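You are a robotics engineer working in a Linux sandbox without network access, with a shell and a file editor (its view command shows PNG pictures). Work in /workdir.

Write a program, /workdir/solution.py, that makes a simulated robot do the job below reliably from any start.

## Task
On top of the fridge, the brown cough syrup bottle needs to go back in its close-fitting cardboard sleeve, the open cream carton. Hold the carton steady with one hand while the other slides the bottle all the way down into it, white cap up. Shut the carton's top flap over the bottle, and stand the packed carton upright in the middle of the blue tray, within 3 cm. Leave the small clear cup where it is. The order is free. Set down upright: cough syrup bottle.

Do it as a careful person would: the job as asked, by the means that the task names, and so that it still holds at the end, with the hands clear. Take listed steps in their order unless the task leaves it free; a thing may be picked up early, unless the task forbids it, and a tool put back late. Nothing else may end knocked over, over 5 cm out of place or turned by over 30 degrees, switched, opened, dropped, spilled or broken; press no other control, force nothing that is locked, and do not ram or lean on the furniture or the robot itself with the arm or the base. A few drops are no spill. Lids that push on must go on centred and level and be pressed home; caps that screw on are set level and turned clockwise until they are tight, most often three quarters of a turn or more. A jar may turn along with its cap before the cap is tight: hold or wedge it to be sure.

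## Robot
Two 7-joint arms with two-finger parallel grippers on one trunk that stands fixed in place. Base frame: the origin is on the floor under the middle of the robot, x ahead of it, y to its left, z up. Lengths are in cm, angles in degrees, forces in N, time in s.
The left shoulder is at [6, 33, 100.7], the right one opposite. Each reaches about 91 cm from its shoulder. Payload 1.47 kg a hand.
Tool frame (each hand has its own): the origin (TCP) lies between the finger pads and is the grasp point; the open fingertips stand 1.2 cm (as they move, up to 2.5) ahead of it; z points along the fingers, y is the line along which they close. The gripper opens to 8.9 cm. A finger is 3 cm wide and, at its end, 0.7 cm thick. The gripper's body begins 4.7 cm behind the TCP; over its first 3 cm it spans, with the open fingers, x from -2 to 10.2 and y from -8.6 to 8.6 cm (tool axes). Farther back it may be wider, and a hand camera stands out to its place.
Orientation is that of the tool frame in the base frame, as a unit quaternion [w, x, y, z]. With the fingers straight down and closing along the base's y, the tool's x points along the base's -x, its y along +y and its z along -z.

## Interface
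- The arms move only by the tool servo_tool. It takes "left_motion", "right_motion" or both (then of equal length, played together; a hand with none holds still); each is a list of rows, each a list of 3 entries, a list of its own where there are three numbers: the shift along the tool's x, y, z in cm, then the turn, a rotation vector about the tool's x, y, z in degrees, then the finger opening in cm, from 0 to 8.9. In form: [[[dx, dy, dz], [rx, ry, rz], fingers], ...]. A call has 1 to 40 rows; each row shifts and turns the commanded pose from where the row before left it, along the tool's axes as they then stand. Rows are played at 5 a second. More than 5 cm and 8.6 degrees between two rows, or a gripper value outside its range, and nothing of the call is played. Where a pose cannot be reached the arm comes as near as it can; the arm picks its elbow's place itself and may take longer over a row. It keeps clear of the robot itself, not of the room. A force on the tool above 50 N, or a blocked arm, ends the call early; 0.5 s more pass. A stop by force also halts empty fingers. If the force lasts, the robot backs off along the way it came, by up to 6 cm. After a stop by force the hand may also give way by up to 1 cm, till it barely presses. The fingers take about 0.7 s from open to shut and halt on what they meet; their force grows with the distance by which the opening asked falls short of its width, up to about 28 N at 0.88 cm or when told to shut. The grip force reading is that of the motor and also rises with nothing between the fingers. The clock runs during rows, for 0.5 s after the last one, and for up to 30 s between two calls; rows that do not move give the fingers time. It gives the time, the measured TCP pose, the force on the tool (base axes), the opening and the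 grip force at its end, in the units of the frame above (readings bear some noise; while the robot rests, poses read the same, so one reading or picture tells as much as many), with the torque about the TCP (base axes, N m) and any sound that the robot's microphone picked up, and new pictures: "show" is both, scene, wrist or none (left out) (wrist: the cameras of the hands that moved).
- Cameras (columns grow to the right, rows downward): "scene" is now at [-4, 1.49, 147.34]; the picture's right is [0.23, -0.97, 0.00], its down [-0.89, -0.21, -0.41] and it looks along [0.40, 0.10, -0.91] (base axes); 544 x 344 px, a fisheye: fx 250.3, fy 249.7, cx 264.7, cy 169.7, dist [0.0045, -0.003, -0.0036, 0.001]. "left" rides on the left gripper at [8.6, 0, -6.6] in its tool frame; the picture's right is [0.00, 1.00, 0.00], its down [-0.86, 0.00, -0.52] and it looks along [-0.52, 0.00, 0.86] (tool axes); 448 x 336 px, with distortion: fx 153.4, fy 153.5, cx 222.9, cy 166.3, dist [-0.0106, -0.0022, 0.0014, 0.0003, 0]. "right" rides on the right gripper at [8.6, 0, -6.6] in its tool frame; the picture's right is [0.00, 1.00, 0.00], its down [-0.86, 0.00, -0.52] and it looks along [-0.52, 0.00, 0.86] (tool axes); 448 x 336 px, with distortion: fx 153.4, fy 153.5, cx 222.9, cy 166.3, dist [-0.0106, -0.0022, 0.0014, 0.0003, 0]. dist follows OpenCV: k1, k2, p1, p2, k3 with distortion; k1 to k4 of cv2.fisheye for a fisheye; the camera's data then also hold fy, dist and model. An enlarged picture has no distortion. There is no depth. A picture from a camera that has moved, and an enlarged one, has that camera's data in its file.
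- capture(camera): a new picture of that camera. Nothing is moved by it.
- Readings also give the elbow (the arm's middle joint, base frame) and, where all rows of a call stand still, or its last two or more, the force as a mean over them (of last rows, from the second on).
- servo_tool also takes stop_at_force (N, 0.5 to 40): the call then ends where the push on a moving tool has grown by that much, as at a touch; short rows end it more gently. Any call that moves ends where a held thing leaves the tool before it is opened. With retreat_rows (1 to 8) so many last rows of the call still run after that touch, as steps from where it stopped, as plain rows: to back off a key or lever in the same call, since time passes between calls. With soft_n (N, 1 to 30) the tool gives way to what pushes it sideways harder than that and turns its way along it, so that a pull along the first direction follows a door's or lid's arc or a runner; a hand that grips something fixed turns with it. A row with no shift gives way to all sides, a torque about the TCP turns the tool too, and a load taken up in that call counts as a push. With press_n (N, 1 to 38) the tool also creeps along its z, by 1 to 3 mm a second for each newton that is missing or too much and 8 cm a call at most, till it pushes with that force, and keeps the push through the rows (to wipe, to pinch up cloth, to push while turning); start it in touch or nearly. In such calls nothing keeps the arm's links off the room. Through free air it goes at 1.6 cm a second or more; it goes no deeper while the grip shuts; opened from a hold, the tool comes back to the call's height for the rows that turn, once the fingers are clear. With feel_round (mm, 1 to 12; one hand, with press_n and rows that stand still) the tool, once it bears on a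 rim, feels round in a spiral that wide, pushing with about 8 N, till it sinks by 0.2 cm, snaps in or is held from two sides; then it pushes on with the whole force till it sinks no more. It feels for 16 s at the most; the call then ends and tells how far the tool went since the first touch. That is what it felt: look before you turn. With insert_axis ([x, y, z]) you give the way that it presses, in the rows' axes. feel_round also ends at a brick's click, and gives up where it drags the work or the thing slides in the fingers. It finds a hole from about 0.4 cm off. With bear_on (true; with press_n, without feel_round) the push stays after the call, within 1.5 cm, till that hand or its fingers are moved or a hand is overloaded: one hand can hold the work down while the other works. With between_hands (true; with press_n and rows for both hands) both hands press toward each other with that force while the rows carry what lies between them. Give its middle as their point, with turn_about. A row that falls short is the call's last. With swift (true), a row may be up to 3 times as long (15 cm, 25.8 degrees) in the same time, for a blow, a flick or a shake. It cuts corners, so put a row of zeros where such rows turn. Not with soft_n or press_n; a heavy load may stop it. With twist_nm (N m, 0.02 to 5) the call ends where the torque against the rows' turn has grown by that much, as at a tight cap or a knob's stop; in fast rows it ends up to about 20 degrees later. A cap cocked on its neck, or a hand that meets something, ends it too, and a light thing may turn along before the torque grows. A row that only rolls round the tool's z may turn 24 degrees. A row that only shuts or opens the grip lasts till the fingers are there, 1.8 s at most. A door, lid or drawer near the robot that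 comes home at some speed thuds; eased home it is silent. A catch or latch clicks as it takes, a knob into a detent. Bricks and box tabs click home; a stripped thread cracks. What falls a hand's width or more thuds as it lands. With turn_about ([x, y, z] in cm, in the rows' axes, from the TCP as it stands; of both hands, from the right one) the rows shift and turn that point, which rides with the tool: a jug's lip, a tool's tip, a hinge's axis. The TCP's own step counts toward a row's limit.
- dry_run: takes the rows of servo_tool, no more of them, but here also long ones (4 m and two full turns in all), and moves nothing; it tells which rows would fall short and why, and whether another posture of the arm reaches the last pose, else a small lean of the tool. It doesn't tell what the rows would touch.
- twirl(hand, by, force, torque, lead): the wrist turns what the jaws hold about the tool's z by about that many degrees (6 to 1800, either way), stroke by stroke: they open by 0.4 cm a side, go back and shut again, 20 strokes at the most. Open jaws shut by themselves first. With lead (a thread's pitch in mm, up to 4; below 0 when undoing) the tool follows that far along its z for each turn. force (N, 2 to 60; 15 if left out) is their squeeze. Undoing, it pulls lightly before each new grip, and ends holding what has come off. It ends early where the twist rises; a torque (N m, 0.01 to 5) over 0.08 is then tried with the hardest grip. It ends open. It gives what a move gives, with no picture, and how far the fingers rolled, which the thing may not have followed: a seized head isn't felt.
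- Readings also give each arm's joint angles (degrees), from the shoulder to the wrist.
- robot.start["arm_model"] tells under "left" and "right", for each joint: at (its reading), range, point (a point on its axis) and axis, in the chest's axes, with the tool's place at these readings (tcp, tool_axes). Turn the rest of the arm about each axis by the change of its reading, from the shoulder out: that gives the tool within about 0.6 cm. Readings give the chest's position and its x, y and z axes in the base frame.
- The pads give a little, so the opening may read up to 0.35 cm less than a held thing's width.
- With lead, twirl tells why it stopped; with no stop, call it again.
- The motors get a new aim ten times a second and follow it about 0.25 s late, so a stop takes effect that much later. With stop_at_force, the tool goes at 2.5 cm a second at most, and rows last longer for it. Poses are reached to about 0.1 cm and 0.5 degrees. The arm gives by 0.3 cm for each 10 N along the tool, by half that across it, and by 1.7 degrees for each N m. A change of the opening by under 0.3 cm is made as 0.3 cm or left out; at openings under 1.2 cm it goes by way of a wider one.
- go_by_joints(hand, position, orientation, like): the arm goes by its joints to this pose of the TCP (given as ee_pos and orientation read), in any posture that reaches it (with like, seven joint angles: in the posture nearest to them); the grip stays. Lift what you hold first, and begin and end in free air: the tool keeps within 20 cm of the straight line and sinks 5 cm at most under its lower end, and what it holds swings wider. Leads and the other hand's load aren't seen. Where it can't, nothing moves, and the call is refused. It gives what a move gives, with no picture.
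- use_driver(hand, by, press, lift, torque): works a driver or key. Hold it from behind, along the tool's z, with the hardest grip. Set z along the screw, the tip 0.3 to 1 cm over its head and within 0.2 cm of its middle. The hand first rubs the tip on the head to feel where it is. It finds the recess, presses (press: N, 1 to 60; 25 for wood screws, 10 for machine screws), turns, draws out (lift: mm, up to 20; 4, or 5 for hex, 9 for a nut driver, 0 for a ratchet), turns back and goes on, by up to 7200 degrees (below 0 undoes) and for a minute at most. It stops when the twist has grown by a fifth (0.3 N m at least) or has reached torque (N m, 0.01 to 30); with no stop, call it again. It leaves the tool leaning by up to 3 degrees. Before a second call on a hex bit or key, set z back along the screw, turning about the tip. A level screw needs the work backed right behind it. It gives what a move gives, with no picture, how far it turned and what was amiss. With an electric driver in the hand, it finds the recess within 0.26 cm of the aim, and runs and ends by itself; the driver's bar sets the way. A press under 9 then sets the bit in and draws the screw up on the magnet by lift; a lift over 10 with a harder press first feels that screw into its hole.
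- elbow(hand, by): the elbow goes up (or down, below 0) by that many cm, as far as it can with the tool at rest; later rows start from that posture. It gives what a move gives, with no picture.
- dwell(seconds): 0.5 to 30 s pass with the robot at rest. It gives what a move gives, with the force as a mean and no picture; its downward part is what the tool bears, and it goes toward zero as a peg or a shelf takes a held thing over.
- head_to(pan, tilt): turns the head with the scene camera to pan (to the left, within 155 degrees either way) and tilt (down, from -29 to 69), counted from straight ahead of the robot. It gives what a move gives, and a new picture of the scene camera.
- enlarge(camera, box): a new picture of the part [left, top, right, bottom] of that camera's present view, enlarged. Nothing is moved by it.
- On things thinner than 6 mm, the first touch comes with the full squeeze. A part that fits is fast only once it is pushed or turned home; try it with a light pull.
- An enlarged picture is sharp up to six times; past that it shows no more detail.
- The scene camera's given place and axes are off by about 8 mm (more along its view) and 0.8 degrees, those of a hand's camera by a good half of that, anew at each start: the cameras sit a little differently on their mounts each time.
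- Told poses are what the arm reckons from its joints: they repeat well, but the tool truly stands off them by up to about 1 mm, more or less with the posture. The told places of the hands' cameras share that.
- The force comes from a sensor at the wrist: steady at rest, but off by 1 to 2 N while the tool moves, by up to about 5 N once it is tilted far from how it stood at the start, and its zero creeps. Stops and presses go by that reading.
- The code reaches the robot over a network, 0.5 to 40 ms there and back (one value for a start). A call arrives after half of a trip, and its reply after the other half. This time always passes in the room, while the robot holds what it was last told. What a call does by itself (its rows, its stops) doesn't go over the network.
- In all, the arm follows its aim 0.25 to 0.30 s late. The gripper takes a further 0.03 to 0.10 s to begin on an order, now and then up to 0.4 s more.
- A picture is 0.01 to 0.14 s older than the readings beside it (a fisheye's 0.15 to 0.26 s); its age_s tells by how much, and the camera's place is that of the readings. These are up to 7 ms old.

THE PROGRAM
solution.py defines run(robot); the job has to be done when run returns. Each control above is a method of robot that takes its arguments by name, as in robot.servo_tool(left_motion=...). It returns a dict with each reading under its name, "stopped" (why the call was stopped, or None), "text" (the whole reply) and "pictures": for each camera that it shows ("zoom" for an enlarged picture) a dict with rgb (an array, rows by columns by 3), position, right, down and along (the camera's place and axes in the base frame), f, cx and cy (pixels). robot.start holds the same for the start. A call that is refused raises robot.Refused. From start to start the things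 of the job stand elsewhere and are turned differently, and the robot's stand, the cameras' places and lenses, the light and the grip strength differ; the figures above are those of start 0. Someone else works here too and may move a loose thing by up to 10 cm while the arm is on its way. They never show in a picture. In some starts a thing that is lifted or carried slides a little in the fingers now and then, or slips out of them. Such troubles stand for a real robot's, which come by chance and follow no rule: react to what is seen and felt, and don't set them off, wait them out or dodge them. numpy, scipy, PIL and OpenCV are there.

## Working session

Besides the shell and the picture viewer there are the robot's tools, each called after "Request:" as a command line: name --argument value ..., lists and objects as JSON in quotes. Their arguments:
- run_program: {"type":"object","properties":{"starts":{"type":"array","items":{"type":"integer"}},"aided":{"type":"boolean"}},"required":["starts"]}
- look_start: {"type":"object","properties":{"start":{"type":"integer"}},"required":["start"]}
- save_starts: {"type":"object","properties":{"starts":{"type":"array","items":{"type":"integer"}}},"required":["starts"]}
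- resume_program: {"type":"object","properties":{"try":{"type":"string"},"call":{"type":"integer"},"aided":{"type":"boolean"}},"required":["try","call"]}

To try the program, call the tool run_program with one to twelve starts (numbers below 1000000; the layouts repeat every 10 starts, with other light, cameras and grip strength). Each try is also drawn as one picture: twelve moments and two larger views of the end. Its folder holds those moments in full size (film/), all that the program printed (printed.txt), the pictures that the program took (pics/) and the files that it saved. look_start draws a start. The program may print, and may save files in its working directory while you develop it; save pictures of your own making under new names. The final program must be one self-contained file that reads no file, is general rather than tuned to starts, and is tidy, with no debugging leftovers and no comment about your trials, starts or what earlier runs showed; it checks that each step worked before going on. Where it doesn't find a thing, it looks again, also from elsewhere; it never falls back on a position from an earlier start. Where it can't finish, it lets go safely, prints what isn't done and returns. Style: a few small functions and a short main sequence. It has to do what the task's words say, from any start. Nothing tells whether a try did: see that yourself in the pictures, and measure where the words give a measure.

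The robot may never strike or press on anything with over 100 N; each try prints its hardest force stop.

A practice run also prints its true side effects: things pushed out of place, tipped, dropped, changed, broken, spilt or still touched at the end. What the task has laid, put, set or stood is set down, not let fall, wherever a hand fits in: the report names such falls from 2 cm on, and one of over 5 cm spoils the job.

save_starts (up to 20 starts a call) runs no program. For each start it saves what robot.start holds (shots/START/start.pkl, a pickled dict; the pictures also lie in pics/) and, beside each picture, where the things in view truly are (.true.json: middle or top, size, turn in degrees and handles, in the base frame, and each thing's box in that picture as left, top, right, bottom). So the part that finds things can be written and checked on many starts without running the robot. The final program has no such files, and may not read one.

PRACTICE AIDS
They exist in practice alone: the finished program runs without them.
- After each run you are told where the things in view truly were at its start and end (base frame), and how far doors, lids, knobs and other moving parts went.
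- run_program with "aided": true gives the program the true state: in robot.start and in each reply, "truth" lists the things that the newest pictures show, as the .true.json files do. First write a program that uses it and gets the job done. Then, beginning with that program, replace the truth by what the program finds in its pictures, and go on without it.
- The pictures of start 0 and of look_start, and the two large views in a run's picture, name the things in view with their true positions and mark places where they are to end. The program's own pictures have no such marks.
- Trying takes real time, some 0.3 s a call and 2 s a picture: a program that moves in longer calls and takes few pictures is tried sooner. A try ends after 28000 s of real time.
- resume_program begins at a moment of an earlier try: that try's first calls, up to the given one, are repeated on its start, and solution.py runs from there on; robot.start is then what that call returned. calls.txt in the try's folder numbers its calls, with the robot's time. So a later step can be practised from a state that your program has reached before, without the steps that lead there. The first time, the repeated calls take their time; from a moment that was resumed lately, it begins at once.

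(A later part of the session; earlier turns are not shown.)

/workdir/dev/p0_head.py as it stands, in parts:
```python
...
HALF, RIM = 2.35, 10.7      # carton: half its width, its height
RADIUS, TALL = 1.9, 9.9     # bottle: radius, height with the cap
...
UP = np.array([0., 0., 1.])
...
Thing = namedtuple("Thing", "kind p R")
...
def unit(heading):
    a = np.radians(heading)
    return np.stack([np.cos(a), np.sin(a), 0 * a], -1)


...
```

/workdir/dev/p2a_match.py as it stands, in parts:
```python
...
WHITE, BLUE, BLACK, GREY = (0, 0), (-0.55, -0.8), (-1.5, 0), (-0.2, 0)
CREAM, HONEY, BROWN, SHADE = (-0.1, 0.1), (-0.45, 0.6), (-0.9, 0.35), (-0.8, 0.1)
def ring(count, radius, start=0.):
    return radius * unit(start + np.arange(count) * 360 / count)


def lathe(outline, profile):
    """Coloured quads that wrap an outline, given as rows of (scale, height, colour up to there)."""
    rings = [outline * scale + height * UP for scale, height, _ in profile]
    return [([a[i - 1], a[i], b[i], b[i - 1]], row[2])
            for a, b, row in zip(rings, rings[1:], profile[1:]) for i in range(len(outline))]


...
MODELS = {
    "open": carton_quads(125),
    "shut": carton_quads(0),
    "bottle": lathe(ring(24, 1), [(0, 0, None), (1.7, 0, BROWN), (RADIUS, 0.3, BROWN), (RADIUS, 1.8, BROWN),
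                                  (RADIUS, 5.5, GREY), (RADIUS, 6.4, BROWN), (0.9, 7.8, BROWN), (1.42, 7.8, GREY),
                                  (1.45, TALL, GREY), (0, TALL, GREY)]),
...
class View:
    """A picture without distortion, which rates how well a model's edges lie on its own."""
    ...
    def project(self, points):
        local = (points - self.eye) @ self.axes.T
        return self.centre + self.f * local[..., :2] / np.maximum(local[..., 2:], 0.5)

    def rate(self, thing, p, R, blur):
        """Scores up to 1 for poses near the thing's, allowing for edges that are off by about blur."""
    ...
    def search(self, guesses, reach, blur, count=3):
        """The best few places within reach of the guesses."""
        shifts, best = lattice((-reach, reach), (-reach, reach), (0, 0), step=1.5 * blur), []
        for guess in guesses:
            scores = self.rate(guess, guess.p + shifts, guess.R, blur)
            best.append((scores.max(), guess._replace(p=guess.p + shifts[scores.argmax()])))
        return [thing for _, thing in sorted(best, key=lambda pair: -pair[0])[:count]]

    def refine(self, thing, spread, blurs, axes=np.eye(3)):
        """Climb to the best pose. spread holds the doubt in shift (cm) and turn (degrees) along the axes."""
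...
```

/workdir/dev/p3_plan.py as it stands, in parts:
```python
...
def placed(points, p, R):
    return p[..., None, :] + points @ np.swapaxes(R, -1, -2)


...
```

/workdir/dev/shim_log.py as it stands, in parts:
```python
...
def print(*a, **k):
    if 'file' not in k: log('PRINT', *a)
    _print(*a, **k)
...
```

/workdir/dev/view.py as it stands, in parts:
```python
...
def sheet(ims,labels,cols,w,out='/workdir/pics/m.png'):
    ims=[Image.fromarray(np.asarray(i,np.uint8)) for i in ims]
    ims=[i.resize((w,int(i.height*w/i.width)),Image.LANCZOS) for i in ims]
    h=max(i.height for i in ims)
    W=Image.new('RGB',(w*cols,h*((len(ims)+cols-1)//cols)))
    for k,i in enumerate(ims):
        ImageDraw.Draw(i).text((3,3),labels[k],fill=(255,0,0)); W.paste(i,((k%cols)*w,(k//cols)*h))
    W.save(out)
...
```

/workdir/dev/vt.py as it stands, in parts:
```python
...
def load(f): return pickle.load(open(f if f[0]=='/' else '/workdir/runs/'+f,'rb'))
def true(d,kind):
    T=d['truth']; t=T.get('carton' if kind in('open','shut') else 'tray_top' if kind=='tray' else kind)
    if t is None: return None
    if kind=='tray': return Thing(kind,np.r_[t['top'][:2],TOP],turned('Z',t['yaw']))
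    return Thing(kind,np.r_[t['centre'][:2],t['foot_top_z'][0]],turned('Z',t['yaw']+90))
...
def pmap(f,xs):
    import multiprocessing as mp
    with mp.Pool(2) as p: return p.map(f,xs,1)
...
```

```bash
cd /workdir/dev; cat p4_job.py; cat shim_log.py shim_truth.py; cat vt.py; cat t9.py
```

```text
# ---------------------------------------------------------------- the job

def approach(eyes, arm, thing, grip):
    """Bring the open hand round the thing, steered by the hand's camera. Returns the thing as seen."""
    arm.fingers = WIDE
    arm.go(raised(backed(grip, 8)), backed(grip, 8))
    for distance in (5, 0):
        seen = eyes.inspect(arm, thing)
        turn = 0.
        if thing.kind != "bottle" or not standing(thing):
            k = 0 if standing(thing) else 2
            turn = wrap(bearing(seen.R[:, k]) - bearing(thing.R[:, k]))
        grip = np.r_[middle(seen) + turned("Z", turn) @ (grip[:3] - middle(thing)), grip[3] + turn, grip[4]]
        thing = seen
        if arm.go(backed(grip, distance + 3 + 2 * (distance == 0)), backed(grip, distance), step=0.5, touch=4):
            raise Trouble("the hand met something on its way in")
    return thing


def close_on(arm, opening, width):
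    arm.grip(opening)
    if not arm.holds(width):
        raise Trouble("the fingers closed on nothing of the right width")


def move(eyes, scene, name, plan):
    """Carry a thing as planned and set it down by touch."""
    arm, grip, end, lift = plan
    bias = eyes.bias.copy()
    approach(eyes, arm, scene[name], grip)
    end = shifted(end, eyes.bias - bias)
    width = 2 * (RADIUS if name == "bottle" else HALF)
    close_on(arm, 0 if name == "bottle" else width - 0.55, width)
    arm.loaded = True
    arm.go(shifted(arm.pose, lift * UP), shifted(end, lift * UP), step=2.5)
    if inset(scene["fridge"], end[:3]) > 0 and np.linalg.norm((end[:3] - scene["tray"].p)[:2]) < 6:
        end = shifted(end, (eyes.inspect(arm, scene["tray"]).p - scene["tray"].p - eyes.bias + bias) * [1, 1, 0])
    arm.go(shifted(end, lift * UP), shifted(end, 2.5 * UP), step=1.5)
    arm.set_down(end[2])
    arm.release()


def bring(eyes, arms, scene, name, spots, costs, headings=None):
    """Stand a thing on one of the spots or, where no one grip does that, get it within easy reach first."""
    plan = plan_move(arms, scene, name, spots, costs, headings)
    near = free_spots(scene)
    handy = np.linalg.norm((near - [52, 0, TOP]), axis=1) / 5
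    for stand_up in (True, False):
        plan = plan or plan_move(arms, scene, name, near, handy, stand_up=stand_up)
    if plan is None:
        raise Trouble(f"no way to take the {name}")
    move(eyes, scene, name, plan)


def take_bottle(eyes, arm, scene, heading):
    """Take the bottle by its cap from straight above."""
    bottle, others = scene["bottle"], [t for name, t in scene.items() if name != "bottle"]
    poses = facing(arm, above(np.tile(bottle.p, (5, 1)), TALL - 1.3, heading + np.array([0, -30, 30, -60, 60])))
    grip = poses[np.argmax(np.minimum(hand_room(poses, others), 3) - strain(arm, poses))]
    approach(eyes, arm, bottle, grip)
    close_on(arm, 0, 2.9)
    arm.loaded = True


def slide_in(eyes, holder, arm, carton):
    """Line the bottle up over the held carton by the holding hand's camera and lower it in."""
    heading = wrap(bearing(carton.R[:, 0]), bearing(carton.p - arm.shoulder))
    over = above(carton.p, RIM + 2 + TALL - 1.3, heading)
    arm.go(raised(arm.pose, over[2]), shifted(over, 8 * arm.sign * carton.R[:, 1]), over, step=2.5)
    for attempt in range(4):
        for _ in range(3):
            bottle = eyes.carried_bottle(holder, arm)
            load = in_hand(bottle, arm.pose)
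            lean = arm.pose[4] - np.degrees(np.arcsin((carton.R[:, 2] - bottle.R[:, 2]) @ -carton.R[:, 0]))
            pose = np.r_[arm.pose[:4], lean]
            pose[:3] = carton.p + (RIM + 0.8) * carton.R[:, 2] - frame(pose) @ load.p
            done = np.linalg.norm((pose - arm.pose)[:2]) < 0.08
            arm.go(pose, pose, step=0.5)
            if done:
                break
        arm.go(shifted(pose, (TOP + RIM + TIP + 0.15 - pose[2]) * UP), step=0.5, touch=3 + attempt)
        if arm.pose[2] < TOP + RIM + TIP + 0.6:
            arm.grip(3.4)
            arm.loaded = False
            return
        arm.go(pose, step=1)
    raise Trouble("the bottle does not go in")


def press_home(arm, carton):
    """Feel for the cap with shut fingers and push on it. Tells whether the bottle is in the carton."""
    heading = arm.pose[3]
    arm.go(above(carton.p, RIM + 2.5, heading))
    arm.grip(0)
    touched = arm.go(above(carton.p, TALL - 0.6, heading), step=0.3, touch=5)
    return touched and arm.pose[2] - TIP < TOP + RIM - 0.1


def shut_flap(arm, carton):
    """Sweep the flap over from behind with shut fingers and press it down till its tongue is home."""
    heading, ahead = arm.pose[3], carton.R[:, 0]

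    def at(along, height):
        return above(carton.p + along * ahead, RIM + height, heading)

    arm.go(at(0, 6.3), at(8, 6.3), at(8, 2.4))
    arm.go(at(0.7, 2.4), step=0.8)
    touched = arm.go(at(0.7, -0.5), step=0.3, touch=4)
    flat = touched and arm.pose[2] - TIP < TOP + RIM + 0.5
    arm.go(at(0.7, 6.3))
    return flat


def hold_carton(eyes, holder, carton):
    approach(eyes, holder, carton, facing(holder, holding_pose(carton.p, bearing(carton.R[:, 0]))))
    close_on(holder, 2 * HALF - 0.35, 2 * HALF)
    return eyes.held_carton(holder)


def pack(eyes, scene, holder, filler):
    carton = hold_carton(eyes, holder, scene["carton"])
    take_bottle(eyes, filler, scene, bearing(carton.R[:, 0]))
    slide_in(eyes, holder, filler, carton)
    if not press_home(filler, carton):
        raise Trouble("the bottle is not all the way in")
    if not shut_flap(filler, carton):
        raise Trouble("flap")
    filler.park()
    holder.release()


def run(robot):
    arms = Arm(robot, "right"), Arm(robot, "left")
    eyes, packed = Eyes(robot), False
    for _ in range(8):
        try:
            for arm in arms:
                arm.park()
            scene = eyes.survey(packed)
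            if packed:
                if np.linalg.norm((scene["carton"].p - scene["tray"].p)[:2]) < 1.8 and standing(scene["carton"]):
                    print("done")
                    return
                bring(eyes, arms, scene, "carton", scene["tray"].p[None] + 0.3 * UP, np.zeros(1))
                continue
            holder, filler = roles(arms, scene)
            p, heading = scene["carton"].p, bearing(scene["carton"].R[:, 0])
            if holder is None:
                bring(eyes, arms, scene, "carton", *stations(arms, scene))
            elif not (standing(scene["bottle"]) and within_reach(filler, p, heading, scene["bottle"].p)):
                spots = waiting_spots(scene)
                spots = spots[within_reach(filler, p, heading, spots, 2)]
                bring(eyes, arms, scene, "bottle", spots, np.maximum(11 - inset(scene["fridge"], spots), 0) / 2)
            else:
                pack(eyes, scene, holder, filler)
                packed = True
        except Trouble as trouble:
            print("trouble:", trouble)
            for arm in arms:
                if not np.allclose(arm.pose, arm.rest):
                    arm.release()


# ======== dev logging
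import pickle, time, traceback
np.set_printoptions(precision=2, suppress=True, linewidth=200)
_LOG = open('log.txt', 'w')
def log(*a): print(*a, file=_LOG, flush=True)
TRUTH = {}
class Spy:
    def __init__(s, robot):
        s._r = robot; s.start = robot.start; s.Refused = robot.Refused; s.n = 0; s.note(robot.start); s.clock = 0
    def note(s, r):
        for t in r.get('truth') or []:
            k = {'cough syrup bottle': 'bottle', 'opened cough syrup carton': 'carton', 'cough syrup carton flap': 'flap', 'blue stock tray': 'tray', 'dosing cup': 'cup'}.get(t['name'], t['name'])
            TRUTH[k + ('_top' if 'top' in t else '')] = dict(t, n=s.n)
    def __getattr__(s, name):
        def call(**kw):
            s.n += 1
            r = getattr(s._r, name)(**kw); s.note(r)
            who = '<'.join(f.name for f in traceback.extract_stack()[-2:-6:-1] if f.name not in ('go', 'run', 'call', '_run'))
            h = kw.get('hand') or ('left' if 'left_motion' in kw else 'right')
            if name in ('servo_tool', 'go_by_joints'):
                R = Rotation.from_quat(np.roll(r[h + '_orientation'], -1)).as_matrix()
                st = (r['stopped'] or '').replace('the force on the tool changed by as much as was asked', 'TOUCH').split(';')[0]
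                ex = {k: v for k, v in r.items() if k == 'heard' or 'out of reach' in k}
                log(f"#{s.n} {r['clock']:.0f}s {who} {h[0]} {np.array(r[h+'_ee_pos'])} h{bearing(R[:,1])+90:.0f} l{np.degrees(np.arctan2(R[2,0],-R[2,2])):.1f} F{r[h+'_force']} w{r[h+'_grip_width']} g{r[h+'_grip_force']} j{np.round(r[h+'_joint angles']).astype(int).tolist()}", st, ex or '')
            if name == 'dry_run' and 'short' in r['text']: log(f"#{s.n} dry", r['text'][:170])
            return r
        return call
_plan_move = plan_move
def plan_move(arms, scene, name, *a, **k):
    t = time.time(); plan = _plan_move(arms, scene, name, *a, **k)
    log('PLAN', name, plan and (plan[0].side,) + plan[1:], f'{time.time()-t:.1f}s'); return plan
_print = print
def print(*a, **k):
    if 'file' not in k: log('PRINT', *a)
    _print(*a, **k)
_run = run
def run(robot): _run(Spy(robot))


# ======== dev: truth in place of vision, recording the pictures
def true_thing(kind):
    t = TRUTH['carton' if kind in ('open', 'shut') else 'tray_top' if kind == 'tray' else kind]
    if kind == 'tray': return Thing(kind, np.r_[t['top'][:2], TOP], turned('Z', t['yaw']))
    c = np.array(t['centre'])
    return Thing(kind, np.r_[c[:2], TOP], turned('Z', t['yaw'] + 90))
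class Eyes:
    def __init__(s, robot):
        s.robot = robot; s.bias = np.zeros(3); s.k = 0; s.front = None
        robot.head_to(pan=0, tilt=45)
    def keep(s, tag, pic, **kw):
        s.k += 1; pickle.dump(dict(tag=tag, pic=pic, truth={k: v for k, v in TRUTH.items()}, n=s.robot.n, **kw), open(f'd{s.k:02d}_{tag}.pkl', 'wb')); return pic
    def zoom(s, arm, point, size):
        R = frame(arm.pose); d = (point - arm.pose[:3]) @ R - [8.6, 0, -6.6]
        c = np.array([d[1], d @ [-.86, 0, -.52], d @ [-.52, 0, .86]])
        uv = np.array([223, 166]) + 153 * c[:2] / c[2]; hw = size / 2 * 153 / c[2] * np.array([4 / 3, 1])
        box = np.r_[np.maximum(uv - hw, 0), np.minimum(uv + hw, [448, 336])].astype(int).tolist()
        return s.robot.enlarge(camera=arm.side, box=box)['pictures']['zoom']
    def survey(s, packed):
        pic = s.keep('survey', s.robot.enlarge(camera='scene', box=[170, 80, 350, 260])['pictures']['zoom'], packed=packed)
        scene = {'tray': true_thing('tray'), 'carton': true_thing('shut' if packed else 'open')}
        if not packed: scene['bottle'] = true_thing('bottle')
        if 'cup' in TRUTH: scene['cup'] = true_thing('cup')
        if s.front is None:
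            fr = {476: 43, 517: 42, 623: 38.5, 633: 49, 505: 46, 610: 35, 478: 42, 492: 42, 451: 41, 837: 46}
            s.front = fr[min(fr, key=lambda k: abs(k - scene['bottle'].p[0] * 10))]
        scene['fridge'] = Thing('fridge', np.array([s.front + 26.5, 1.8, TOP]), np.eye(3))
        log('SCENE', {k: (t.p[:2], round(bearing(t.R[:, 0]))) for k, t in scene.items()})
        for k in ('carton', 'bottle'):
            d = middle(scene[k]) - np.array(pic['position']) if k in scene else None
            if d is not None and k == 'carton':
                x, y, z = d @ pic['right'], d @ pic['down'], d @ pic['along']
                uv = (np.array([pic['cx'], pic['cy']]) + pic['f'] * np.array([x, y]) / z) * 180 / 544 + [170, 80]
                s.keep('close', s.robot.enlarge(camera='scene', box=np.r_[uv - 45, uv + 45].astype(int).tolist())['pictures']['zoom'], packed=packed)
            if k in scene and TRUTH[k]['tilt'] > 10: log('TIPPED', k, TRUTH[k]); raise SystemError('tipped')
        return scene
    def inspect(s, arm, thing):
        s.keep('inspect', s.zoom(arm, middle(thing) + 2 * UP, 40 if thing.kind == 'tray' else 18), thing=tuple(thing), pose=arm.pose)
        t = true_thing(thing.kind)
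        if np.linalg.norm(t.p - thing.p) > 0.5: log('MOVED', thing.kind, thing.p, t.p)
        if np.linalg.norm(t.p - thing.p) > 3.5 and thing.kind != 'tray': raise Trouble('moved')
        return t
    def held_carton(s, arm):
        s.keep('held', s.robot.enlarge(camera=arm.side, box=[64, 0, 384, 240])['pictures']['zoom'], pose=arm.pose)
        return true_thing('open')
    def carried_bottle(s, holder, arm):
        s.keep('carried', s.robot.enlarge(camera=holder.side, box=[64, 0, 384, 240])['pictures']['zoom'], pose=arm.pose)
        c = np.array(TRUTH['bottle']['centre'])
        log('   bottle', TRUTH['bottle']['centre'], TRUTH['bottle']['tilt'], 'lid', TRUTH.get('lid', {}).get('centre'))
        return Thing('bottle', c - 4.8 * UP, np.eye(3))
# vision test helpers
import os; os.environ["OMP_NUM_THREADS"]="1"; os.environ["OPENBLAS_NUM_THREADS"]="1"
import sys,pickle,glob,time,numpy as np,cv2
src=''.join(open('/workdir/dev/'+f).read() for f in ('p0_head.py','p2a_match.py','p3_plan.py'))
exec(compile(src,'sol','exec'))
from view import sheet
np.set_printoptions(precision=2,suppress=True,linewidth=170)
def load(f): return pickle.load(open(f if f[0]=='/' else '/workdir/runs/'+f,'rb'))
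def true(d,kind):
    T=d['truth']; t=T.get('carton' if kind in('open','shut') else 'tray_top' if kind=='tray' else kind)
    if t is None: return None
    if kind=='tray': return Thing(kind,np.r_[t['top'][:2],TOP],turned('Z',t['yaw']))
    return Thing(kind,np.r_[t['centre'][:2],t['foot_top_z'][0]],turned('Z',t['yaw']+90))
def draw(d,things,s=1,bias=0.):
    v=View(d['pic'],bias); im=cv2.resize(d['pic']['rgb'],None,fx=s,fy=s,interpolation=cv2.INTER_CUBIC)
    for t in things:
        pts,_,_=contours(t.kind,(v.eye-t.p)@t.R,0.25 if t.kind not in('tray','fridge') else 1)
        for u in (v.project(placed(pts,t.p,t.R))+.5)*s-.5: cv2.circle(im,tuple(np.round(u*8).astype(int).tolist()),6,(255,0,0),-1,cv2.LINE_AA,3)
    return im
def crop(im,d,t,half,s=1):
    v=View(d['pic']); c=v.project(middle(t))*s; r=int(half*v.f/np.linalg.norm(middle(t)-v.eye)*s)
    return cv2.getRectSubPix(im,(2*r,2*r),tuple(c.tolist()))
cv2.setNumThreads(1)
def pmap(f,xs):
    import multiprocessing as mp
    with mp.Pool(2) as p: return p.map(f,xs,1)
FRONT=[42.3,37.3,37.6,46.7,47,32.5,37.8,42.8,42.3,47.4]; FY=[2,2,2,7,2,2,2,2,-3,2]
from vt import *
def one(f):
    d=load(f); t=true(d,'open'); v=View(d['pic']); h=t.R
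    def fitc(v,t): return max([v.refine(x,[.3,.3,.3,1,1,2],[.2,.1,.05,.025]) for x in v.search([t._replace(p=t.p+z*UP) for z in(-.7,0,.7)],1.5,.15,2)],key=lambda a:a[0])
    sc,c=fitc(v,t); top=lambda t:t.p+RIM*t.R[:,2]
    k=int(f.split('/d')[-1][:2]); out=[]
    for g in sorted(glob.glob(f.rsplit('/',1)[0]+'/d*carried.pkl')):
        n=int(g.split('/d')[-1][:2])
        if not k<n<k+7: continue
        e=load(g); w=View(e['pic']); b=true(e,'bottle'); t2=true(e,'open')
        s2,c2=w.refine(c,[.05,.05,.05,.5,.5,.5],[.06,.025])
        guess=b._replace(p=b.p+top(c)-top(t)+np.random.default_rng(n).uniform(-.5,.5,3),R=c.R)
        s3,bb=max([w.refine(x,[.2,.2,.3,0,0,0],[.15,.08,.04,.025]) for x in w.search([guess._replace(p=guess.p+z*UP) for z in(-.5,0,.5)],1.2,.12,2)],key=lambda a:a[0])
        out.append(np.r_[sc,s2,s3,(top(c2)-top(c))@h,(bb.p-top(c2))@c2.R-(b.p-top(t2))@h,np.degrees(c2.R[:,2]@h)[:2],(b.p-top(t2))[2]])
        if n==k+3: im=draw(e,[c2,bb],1)
    return f.split('start')[1][:-9],np.array(out),im if out else None
R=[r for r in pmap(one,sorted(glob.glob('/workdir/runs/0[01][089]*/d*held.pkl'))) if len(r[1])]
A=np.vstack([r[1] for r in R]); print(len(A)); print('sc held,carton,bottle | carton shift | rel err | tilt | gap'); 
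for n,f in (('mean',np.mean),('sd',np.std),('min',np.min),('max',np.max)): print(n,f(A,0))
sheet([r[2] for r in R[::4]][:6],[r[0] for r in R[::4]],3,448)
```

```bash
cd /workdir/dev; time python3 t9.py; ls /workdir/runs | head -80; cat view.py; cat offline.py
```

```text
41
sc held,carton,bottle | carton shift | rel err | tilt | gap
mean [ 0.47  0.43  0.35  0.03  0.   -0.06  0.22  0.05  0.16  0.2  -0.13  1.44]
sd [0.02 0.03 0.04 0.03 0.03 0.05 0.46 0.12 0.27 0.35 0.34 0.62]
min [ 0.43  0.36  0.26 -0.04 -0.06 -0.16 -0.27 -0.31 -0.54 -0.53 -0.9   0.7 ]
max [0.49 0.49 0.43 0.07 0.06 0.07 1.48 0.21 0.46 0.93 0.54 2.1 ]
002_start0
002_start1
002_start2
002_start3
002_start4
002_start5
002_start6
002_start7
002_start8
002_start9
003_start6
004_start6
005_start6
006_start16
007_start16
008_start6
009_start0
009_start1
009_start2
009_start3
009_start4
009_start5
009_start7
009_start8
009_start9
010_start10
010_start11
010_start12
010_start13
010_start14
010_start15
010_start16
010_start17
010_start18
010_start19
010_start20
010_start21
import sys,pickle,numpy as np
from PIL import Image, ImageDraw
def sheet(ims,labels,cols,w,out='/workdir/pics/m.png'):
    ims=[Image.fromarray(np.asarray(i,np.uint8)) for i in ims]
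    ims=[i.resize((w,int(i.height*w/i.width)),Image.LANCZOS) for i in ims]
    h=max(i.height for i in ims)
    W=Image.new('RGB',(w*cols,h*((len(ims)+cols-1)//cols)))
    for k,i in enumerate(ims):
        ImageDraw.Draw(i).text((3,3),labels[k],fill=(255,0,0)); W.paste(i,((k%cols)*w,(k//cols)*h))
    W.save(out)
if __name__=='__main__':
    f=sys.argv[3:]; sheet([pickle.load(open(x,'rb'))['pic']['rgb'] for x in f],[x.split('runs/')[-1] for x in f],int(sys.argv[1]),int(sys.argv[2]))
import sys,time,os; sys.path.insert(0,'/workdir'); os.chdir('/tmp')
import pickle, solution as S, numpy as np
from solution import *
class Rb:
    start=pickle.load(open('/workdir/shots/0/start.pkl','rb'))
    def dry_run(s,**k): return {}
arms=Arm(Rb(),'right'),Arm(Rb(),'left')
for a in arms: a.pose=a.rest
L=[(43,(47.6,24),(64.6,-22.9,29),(63.4,.6,-33),(55,26.8)),(42,(51.7,18.2),(48.6,5.4,96),(72.7,16.5,-74),(50,26)),(38.5,(62.3,7.9),(40.6,-19.8,-159),(74.4,-16.8,-87),(50,7.4)),(49,(63.3,26.4),(57.4,-12.3,-63),(75.4,6.9,70),(71,27)),(46,(50.5,-.2),(61.6,-22,92),(83.4,9.2,-166),(62.9,22)),(35,(61,20.9),(42.2,-16.6,155),(61.9,-8.3,-11),(51.9,22)),(42,(47.8,25.4),(52.8,-10,-89),(72.8,-2.4,1),(50,16.4)),(42,(49.2,-2.7),(70.7,-17.9,27),(80.4,2,180),(63.4,22)),(41,(45.1,13.5),(49.6,-13.8,126),(76.4,3.1,86),(55,7.8)),(46,(83.7,21.2),(65.6,10.9,54),(81.4,-2.9,-176),(66.2,22))]
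def mk(l):
    T=lambda k,v,o=0: Thing(k,np.array([v[0],v[1],TOP]),turned('Z',(v[2] if len(v)>2 else 0)+o))
    return dict(fridge=T('fridge',(l[0]+26.5,1.8)),bottle=T('bottle',l[1]),carton=T('open',l[2],90),tray=T('tray',l[3]),cup=T('cup',l[4]))
def after(sc,name,plan):
    arm,grip,end,lift=plan; l=in_hand(sc[name],grip); R=frame(end)
    p=end[:3]+R@l.p
    return Thing(l.kind,p,R@l.R)
def simulate(sc):
    out=[];packed=False
    def bring(name,spots,costs,headings=None):
        plan=S._plan_move(arms,sc,name,spots,costs,headings); tag=''
        near=free_spots(sc); handy=np.linalg.norm((near-[52,0,TOP]),axis=1)/5
        for su in (True,False):
            if not plan: tag='*'; plan=S._plan_move(arms,sc,name,near,handy,stand_up=su)
        if not plan: out.append(name+' NONE'); return False
        sc[name]=after(sc,name,plan); out.append(f"{name[0]}{tag}:{plan[0].side[0]} l{plan[1][4]:.0f} ({sc[name].p[0]:.0f},{sc[name].p[1]:.0f},{bearing(sc[name].R[:,0]):.0f})"); return True
    for k in range(8):
        if packed:
            if np.linalg.norm((sc['carton'].p-sc['tray'].p)[:2])<1: return True,out
            ok=bring('carton',sc['tray'].p[None]+.3*UP,np.zeros(1))
        else:
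            holder,filler=roles(arms,sc); p,h=sc['carton'].p,bearing(sc['carton'].R[:,0])
            if holder is None: ok=bring('carton',*stations(arms,sc))
            elif not (standing(sc['bottle']) and within_reach(filler,p,h,sc['bottle'].p)):
                spots=waiting_spots(sc); spots=spots[within_reach(filler,p,h,spots,2)]
                ok=bring('bottle',spots,np.maximum(11-inset(sc['fridge'],spots),0)/2)
            else:
                out.append('pack:'+holder.side[0]); packed=ok=True; del sc['bottle']; sc['carton']=sc['carton']._replace(kind='shut')
        if not ok: break
    return False,out
if __name__=='__main__':
  for i,l in enumerate(L):
    t=time.time(); S._print(i,*simulate(mk(l)),round(time.time()-t,1))
real	0m13.074s
user	0m23.742s
sys	0m0.491s
```

View /workdir/pics/m.png

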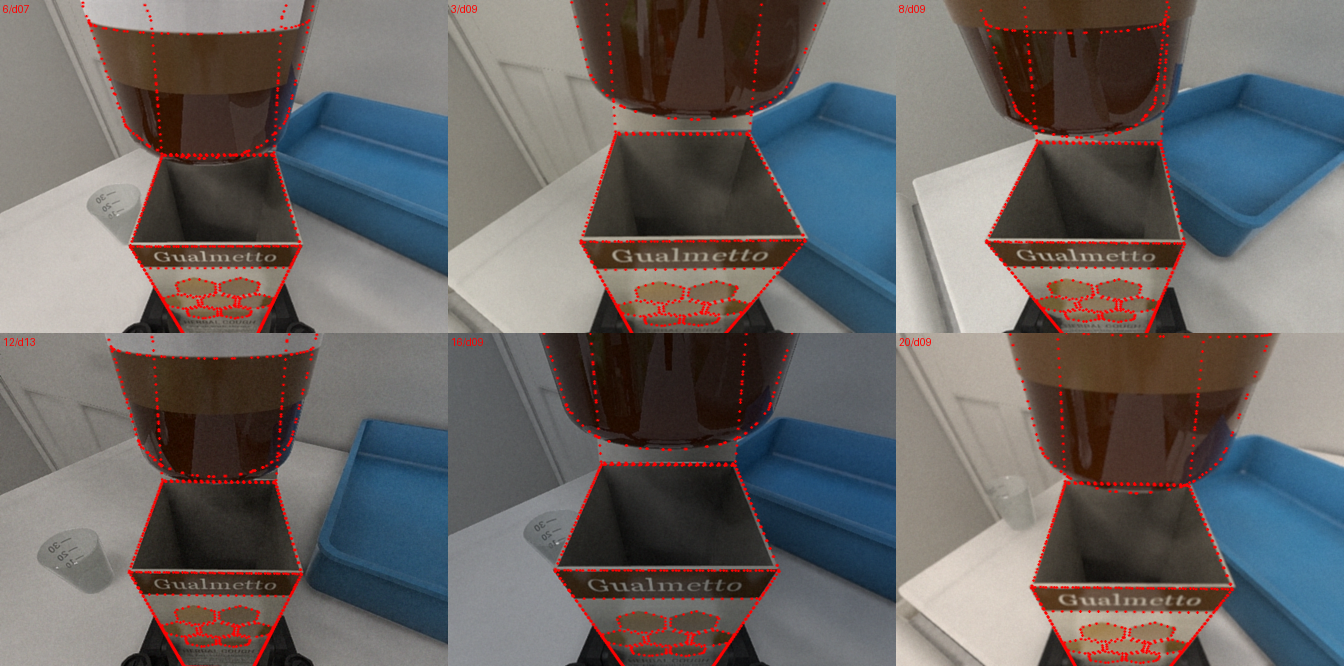

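```bash
cd /workdir/dev; cat > t11.py <<'E'
from vt import *
import vt
def one(f):
    d=load(f); t=true(d,'open'); v=View(d['pic']); h=t.R
    def fitc(v,t): return max([v.refine(x,[.3,.3,.3,1,1,2],[.2,.1,.05,.025]) for x in v.search([t._replace(p=t.p+z*UP) for z in(-.7,0,.7)],1.5,.15,2)],key=lambda a:a[0])
    sc,c=fitc(v,t); top=lambda t:t.p+RIM*t.R[:,2]
    k=int(f.split('/d')[-1][:2]); out=[]
    for g in sorted(glob.glob(f.rsplit('/',1)[0]+'/d*carried.pkl')):
        n=int(g.split('/d')[-1][:2])
        if not k<n<k+7: continue
        e=load(g); w=View(e['pic']); b=true(e,'bottle'); t2=true(e,'open')
        s2,c2=w.refine(c,[.05,.05,.05,.5,.5,.5],[.06,.025])
        out.append((g,tuple(c2),tuple(b._replace(p=b.p+top(c2)-top(t2),R=c2.R)),(b.p-top(t2))[2],e['truth']['bottle']))
    return out
R=sum(pmap(one,sorted(glob.glob('/workdir/runs/0[01][089]*/d*held.pkl'))),[])
pickle.dump(R,open('/tmp/carried.pkl','wb'))
for r in R[:6]: print(r[3],r[4])
# unwrap the bottle's front profile: intensity vs height along the front line, and silhouettes
ims=[];lab=[]
for g,c,b,gap,_ in R:
    if gap>1.0 or len(ims)>=8: continue
    e=load(g); w=View(e['pic']); b=Thing(*b)
    a=np.arange(100,260,.5); z=np.arange(3,-.4,-.01)
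    P=placed((1.9*unit(a)[None]+z[:,None,None]*UP).reshape(-1,3),b.p,b.R).reshape(len(z),len(a),3)
    im=cv2.remap(e['pic']['rgb'],w.project(P).astype('f4'),None,cv2.INTER_LINEAR)
    for zz in (0,.5,1,1.5,2,2.5): cv2.line(im,(0,int((3-zz)*100)),(20,int((3-zz)*100)),(255,0,0))
    ims.append(im); lab.append(f'{gap:.1f}')
sheet(ims,lab,4,320)
E
python3 t11.py
```

```text
2.0999999999999943 {'name': 'cough syrup bottle', 'centre': [50.1, 5.3, 102.6], 'size': [3.8, 3.8, 9.6], 'yaw': -154.0, 'tilt': 1, 'foot_top_z': [97.8, 107.5], 'n': 36}
0.7999999999999972 {'name': 'cough syrup bottle', 'centre': [50.3, 5.6, 101.3], 'size': [3.8, 3.8, 9.6], 'yaw': -154.0, 'tilt': 1, 'foot_top_z': [96.5, 106.2], 'n': 38}
0.7999999999999972 {'name': 'cough syrup bottle', 'centre': [50.3, 5.5, 101.3], 'size': [3.8, 3.8, 9.6], 'yaw': -154.0, 'tilt': 1, 'foot_top_z': [96.5, 106.1], 'n': 40}
2.0 {'name': 'cough syrup bottle', 'centre': [48.9, 10.6, 102.5], 'size': [3.8, 3.8, 9.6], 'yaw': -122.0, 'tilt': 1, 'foot_top_z': [97.7, 107.4], 'n': 38}
0.7999999999999972 {'name': 'cough syrup bottle', 'centre': [49.0, 10.7, 101.3], 'size': [3.8, 3.8, 9.6], 'yaw': -122.0, 'tilt': 1, 'foot_top_z': [96.5, 106.1], 'n': 40}
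0.7000000000000028 {'name': 'cough syrup bottle', 'centre': [49.0, 10.5, 101.3], 'size': [3.8, 3.8, 9.6], 'yaw': -122.0, 'tilt': 1, 'foot_top_z': [96.4, 106.1], 'n': 42}
```

View /workdir/pics/m.png

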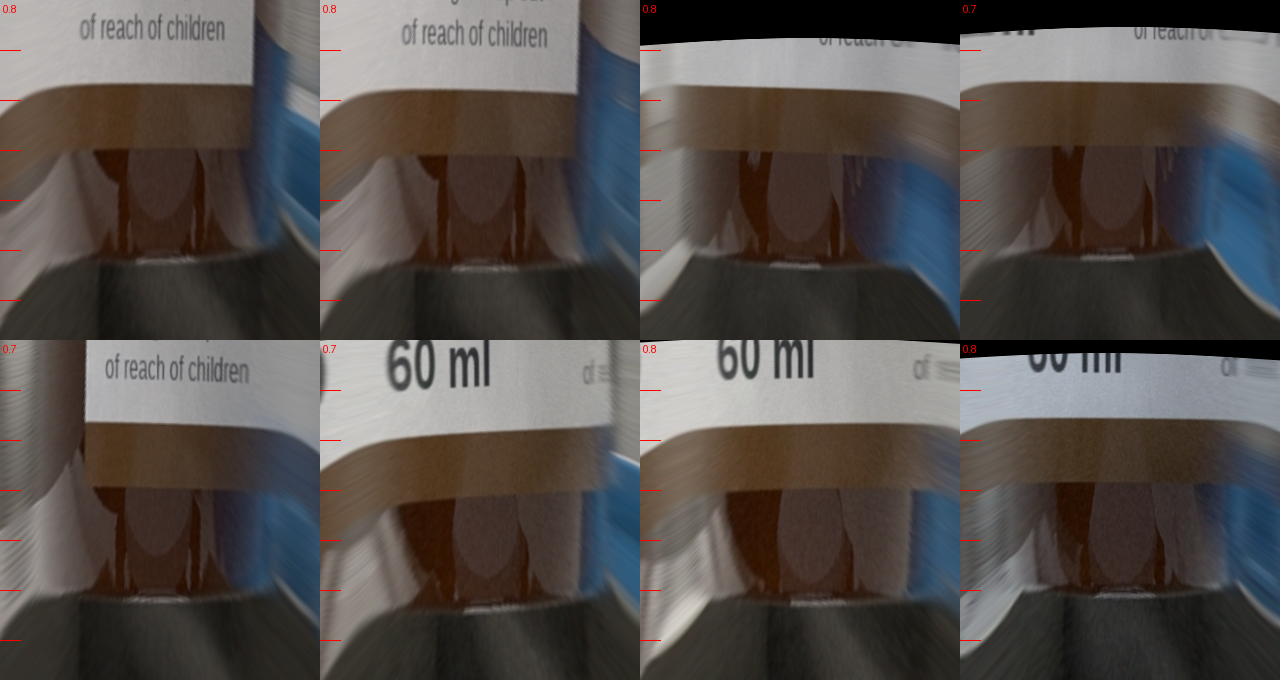

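```bash
cd /workdir/dev; cat > t12.py <<'E'
from vt import *
R=pickle.load(open('/tmp/carried.pkl','rb'))
V=[(View(load(g)['pic']),Thing(*b),gap,Thing(*c)) for g,c,b,gap,_ in R]
def model(r0,r1,h1,h2,rg,rl,zb,zt,KR=(-0.7,0.45)):
    return lathe(ring(32, 1), [(0, 0, None), (r0, 0, BROWN), (r1, h1, BROWN), (rg,h2,BROWN),(rg,zb,BROWN),(rl, zt, KR),
                                  (rl, 5.5, GREY), (RADIUS, 6.4, BROWN), (0.9, 7.8, BROWN), (1.42, 7.8, GREY),
                                  (1.45, TALL, GREY), (0, TALL, GREY)])
def sc(par):
    MODELS['bottle']=model(*par)
    return np.mean([v.rate(b,b.p[None],b.R[None],.05)[0] for v,b,g,c in V])
par=np.array([1.4,1.75,.2,.6,1.87,1.9,1.5,2.15])
for it in range(2):
  for i in range(len(par)):
    c=[par+d*np.eye(len(par))[i] for d in (-.15,-.1,-.05,-.02,0,.02,.05,.1,.15)]
    s=pmap(sc,c); par=c[int(np.argmax(s))]
    print(i,np.round(s,3)*100)
print(par)
E
time python3 t12.py
```

```text
0 [32.5 31.3 32.8 33.7 34.1 33.1 31.4 32.  30.8]
1 [32.5 32.7 35.2 33.1 34.1 31.7 31.3 29.3 25.3]
2 [25.6 28.7 33.  33.5 35.2 34.4 33.  31.3 30.5]
3 [33.7 33.5 33.3 33.8 35.2 33.3 32.8 33.8 33.7]
4 [33.8 34.  34.5 34.1 35.2 31.9 30.6 29.2 25.8]
5 [32.6 33.3 34.  34.8 35.2 34.5 34.9 34.  32.3]
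6 [31.8 33.1 34.3 34.2 35.2 34.3 32.8 31.5 31.7]
7 [30.5 31.7 33.9 33.7 35.2 34.5 33.7 31.5 30.2]
0 [32.1 33.  33.2 33.8 35.2 33.1 31.9 32.9 31.5]
1 [31.3 32.5 32.7 34.3 35.2 33.6 34.1 31.3 29.3]
2 [25.6 28.7 33.  33.5 35.2 34.4 33.  31.3 30.5]
3 [33.7 33.5 33.3 33.8 35.2 33.3 32.8 33.8 33.7]
4 [33.8 34.  34.5 34.1 35.2 31.9 30.6 29.2 25.8]
5 [32.6 33.3 34.  34.8 35.2 34.5 34.9 34.  32.3]
6 [31.8 33.1 34.3 34.2 35.2 34.3 32.8 31.5 31.7]
7 [30.5 31.7 33.9 33.7 35.2 34.5 33.7 31.5 30.2]
[1.4  1.7  0.2  0.6  1.87 1.9  1.5  2.15]
real	1m22.834s
user	2m32.459s
sys	0m1.764s
```

```bash
cd /workdir/dev; cat > t13.py <<'E'
from vt import *
R=pickle.load(open('/tmp/carried.pkl','rb'))
V=[(View(load(g)['pic']),Thing(*b),gap,Thing(*c),g) for g,c,b,gap,_ in R if gap<1.3]
def model(r0,r1,h1,h2,rg,rl,zb,zt,KR=(-0.7,0.45)):
    return lathe(ring(24, 1), [(0, 0, None), (r0, 0, BROWN), (r1, h1, BROWN), (rg,h2,BROWN),(rg,zb,BROWN),(rl, zt, KR),
                                  (rl, 5.5, GREY), (RADIUS, 6.4, BROWN), (0.9, 7.8, BROWN), (1.42, 7.8, GREY),
                                  (1.45, TALL, GREY), (0, TALL, GREY)])
def one(i):
    w,b,gap,c,g=V[i%len(V)]; rng=np.random.default_rng(i)
    guess=b._replace(p=b.p+rng.uniform(-1,1,3)*[.4,.4,.15])
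    s,bb=max([w.refine(x,[.15,.15,ZS,0,0,0],[.1,.06,.04,.03]) for x in w.search([guess],.7,.1,1)],key=lambda a:a[0])
    return np.r_[s,(bb.p-b.p)@c.R],bb
for ZS,par in ((.1,[1.4,1.7,.2,.6,1.87,1.9,1.5,2.15]),(0,[1.4,1.7,.2,.6,1.87,1.9,1.5,2.15]),(.1,[1.4,1.7,.2,.6,1.87,1.9,1.5,2.15,HONEY]),(.1,[1.4,1.7,.2,.6,1.87,1.9,1.5,2.15,BROWN])):
    MODELS['bottle']=model(*par)
    O=pmap(one,range(2*len(V))); A=np.array([o[0] for o in O])
    print(ZS,par,len(A)); print(' mean',A.mean(0),'sd',A.std(0),'min',A.min(0),'max',A.max(0))
E
time python3 t13.py
```

```text
0.1 [1.4, 1.7, 0.2, 0.6, 1.87, 1.9, 1.5, 2.15] 38
 mean [ 0.37  0.08  0.05 -0.05] sd [0.02 0.06 0.07 0.05] min [ 0.33 -0.08 -0.06 -0.13] max [0.43 0.19 0.19 0.04]
0 [1.4, 1.7, 0.2, 0.6, 1.87, 1.9, 1.5, 2.15] 38
 mean [ 0.29  0.05  0.04 -0.01] sd [0.07 0.21 0.08 0.09] min [ 0.16 -0.27 -0.15 -0.14] max [0.4  0.6  0.19 0.14]
0.1 [1.4, 1.7, 0.2, 0.6, 1.87, 1.9, 1.5, 2.15, (-0.45, 0.6)] 38
 mean [ 0.31  0.12  0.05 -0.07] sd [0.02 0.06 0.09 0.06] min [ 0.26 -0.01 -0.13 -0.17] max [0.36 0.23 0.19 0.03]
0.1 [1.4, 1.7, 0.2, 0.6, 1.87, 1.9, 1.5, 2.15, (-0.9, 0.35)] 38
 mean [ 0.44  0.08  0.07 -0.04] sd [0.04 0.15 0.08 0.05] min [ 0.29 -0.15 -0.06 -0.12] max [0.5  0.88 0.33 0.05]
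real	0m20.593s
user	0m39.711s
sys	0m0.558s
```

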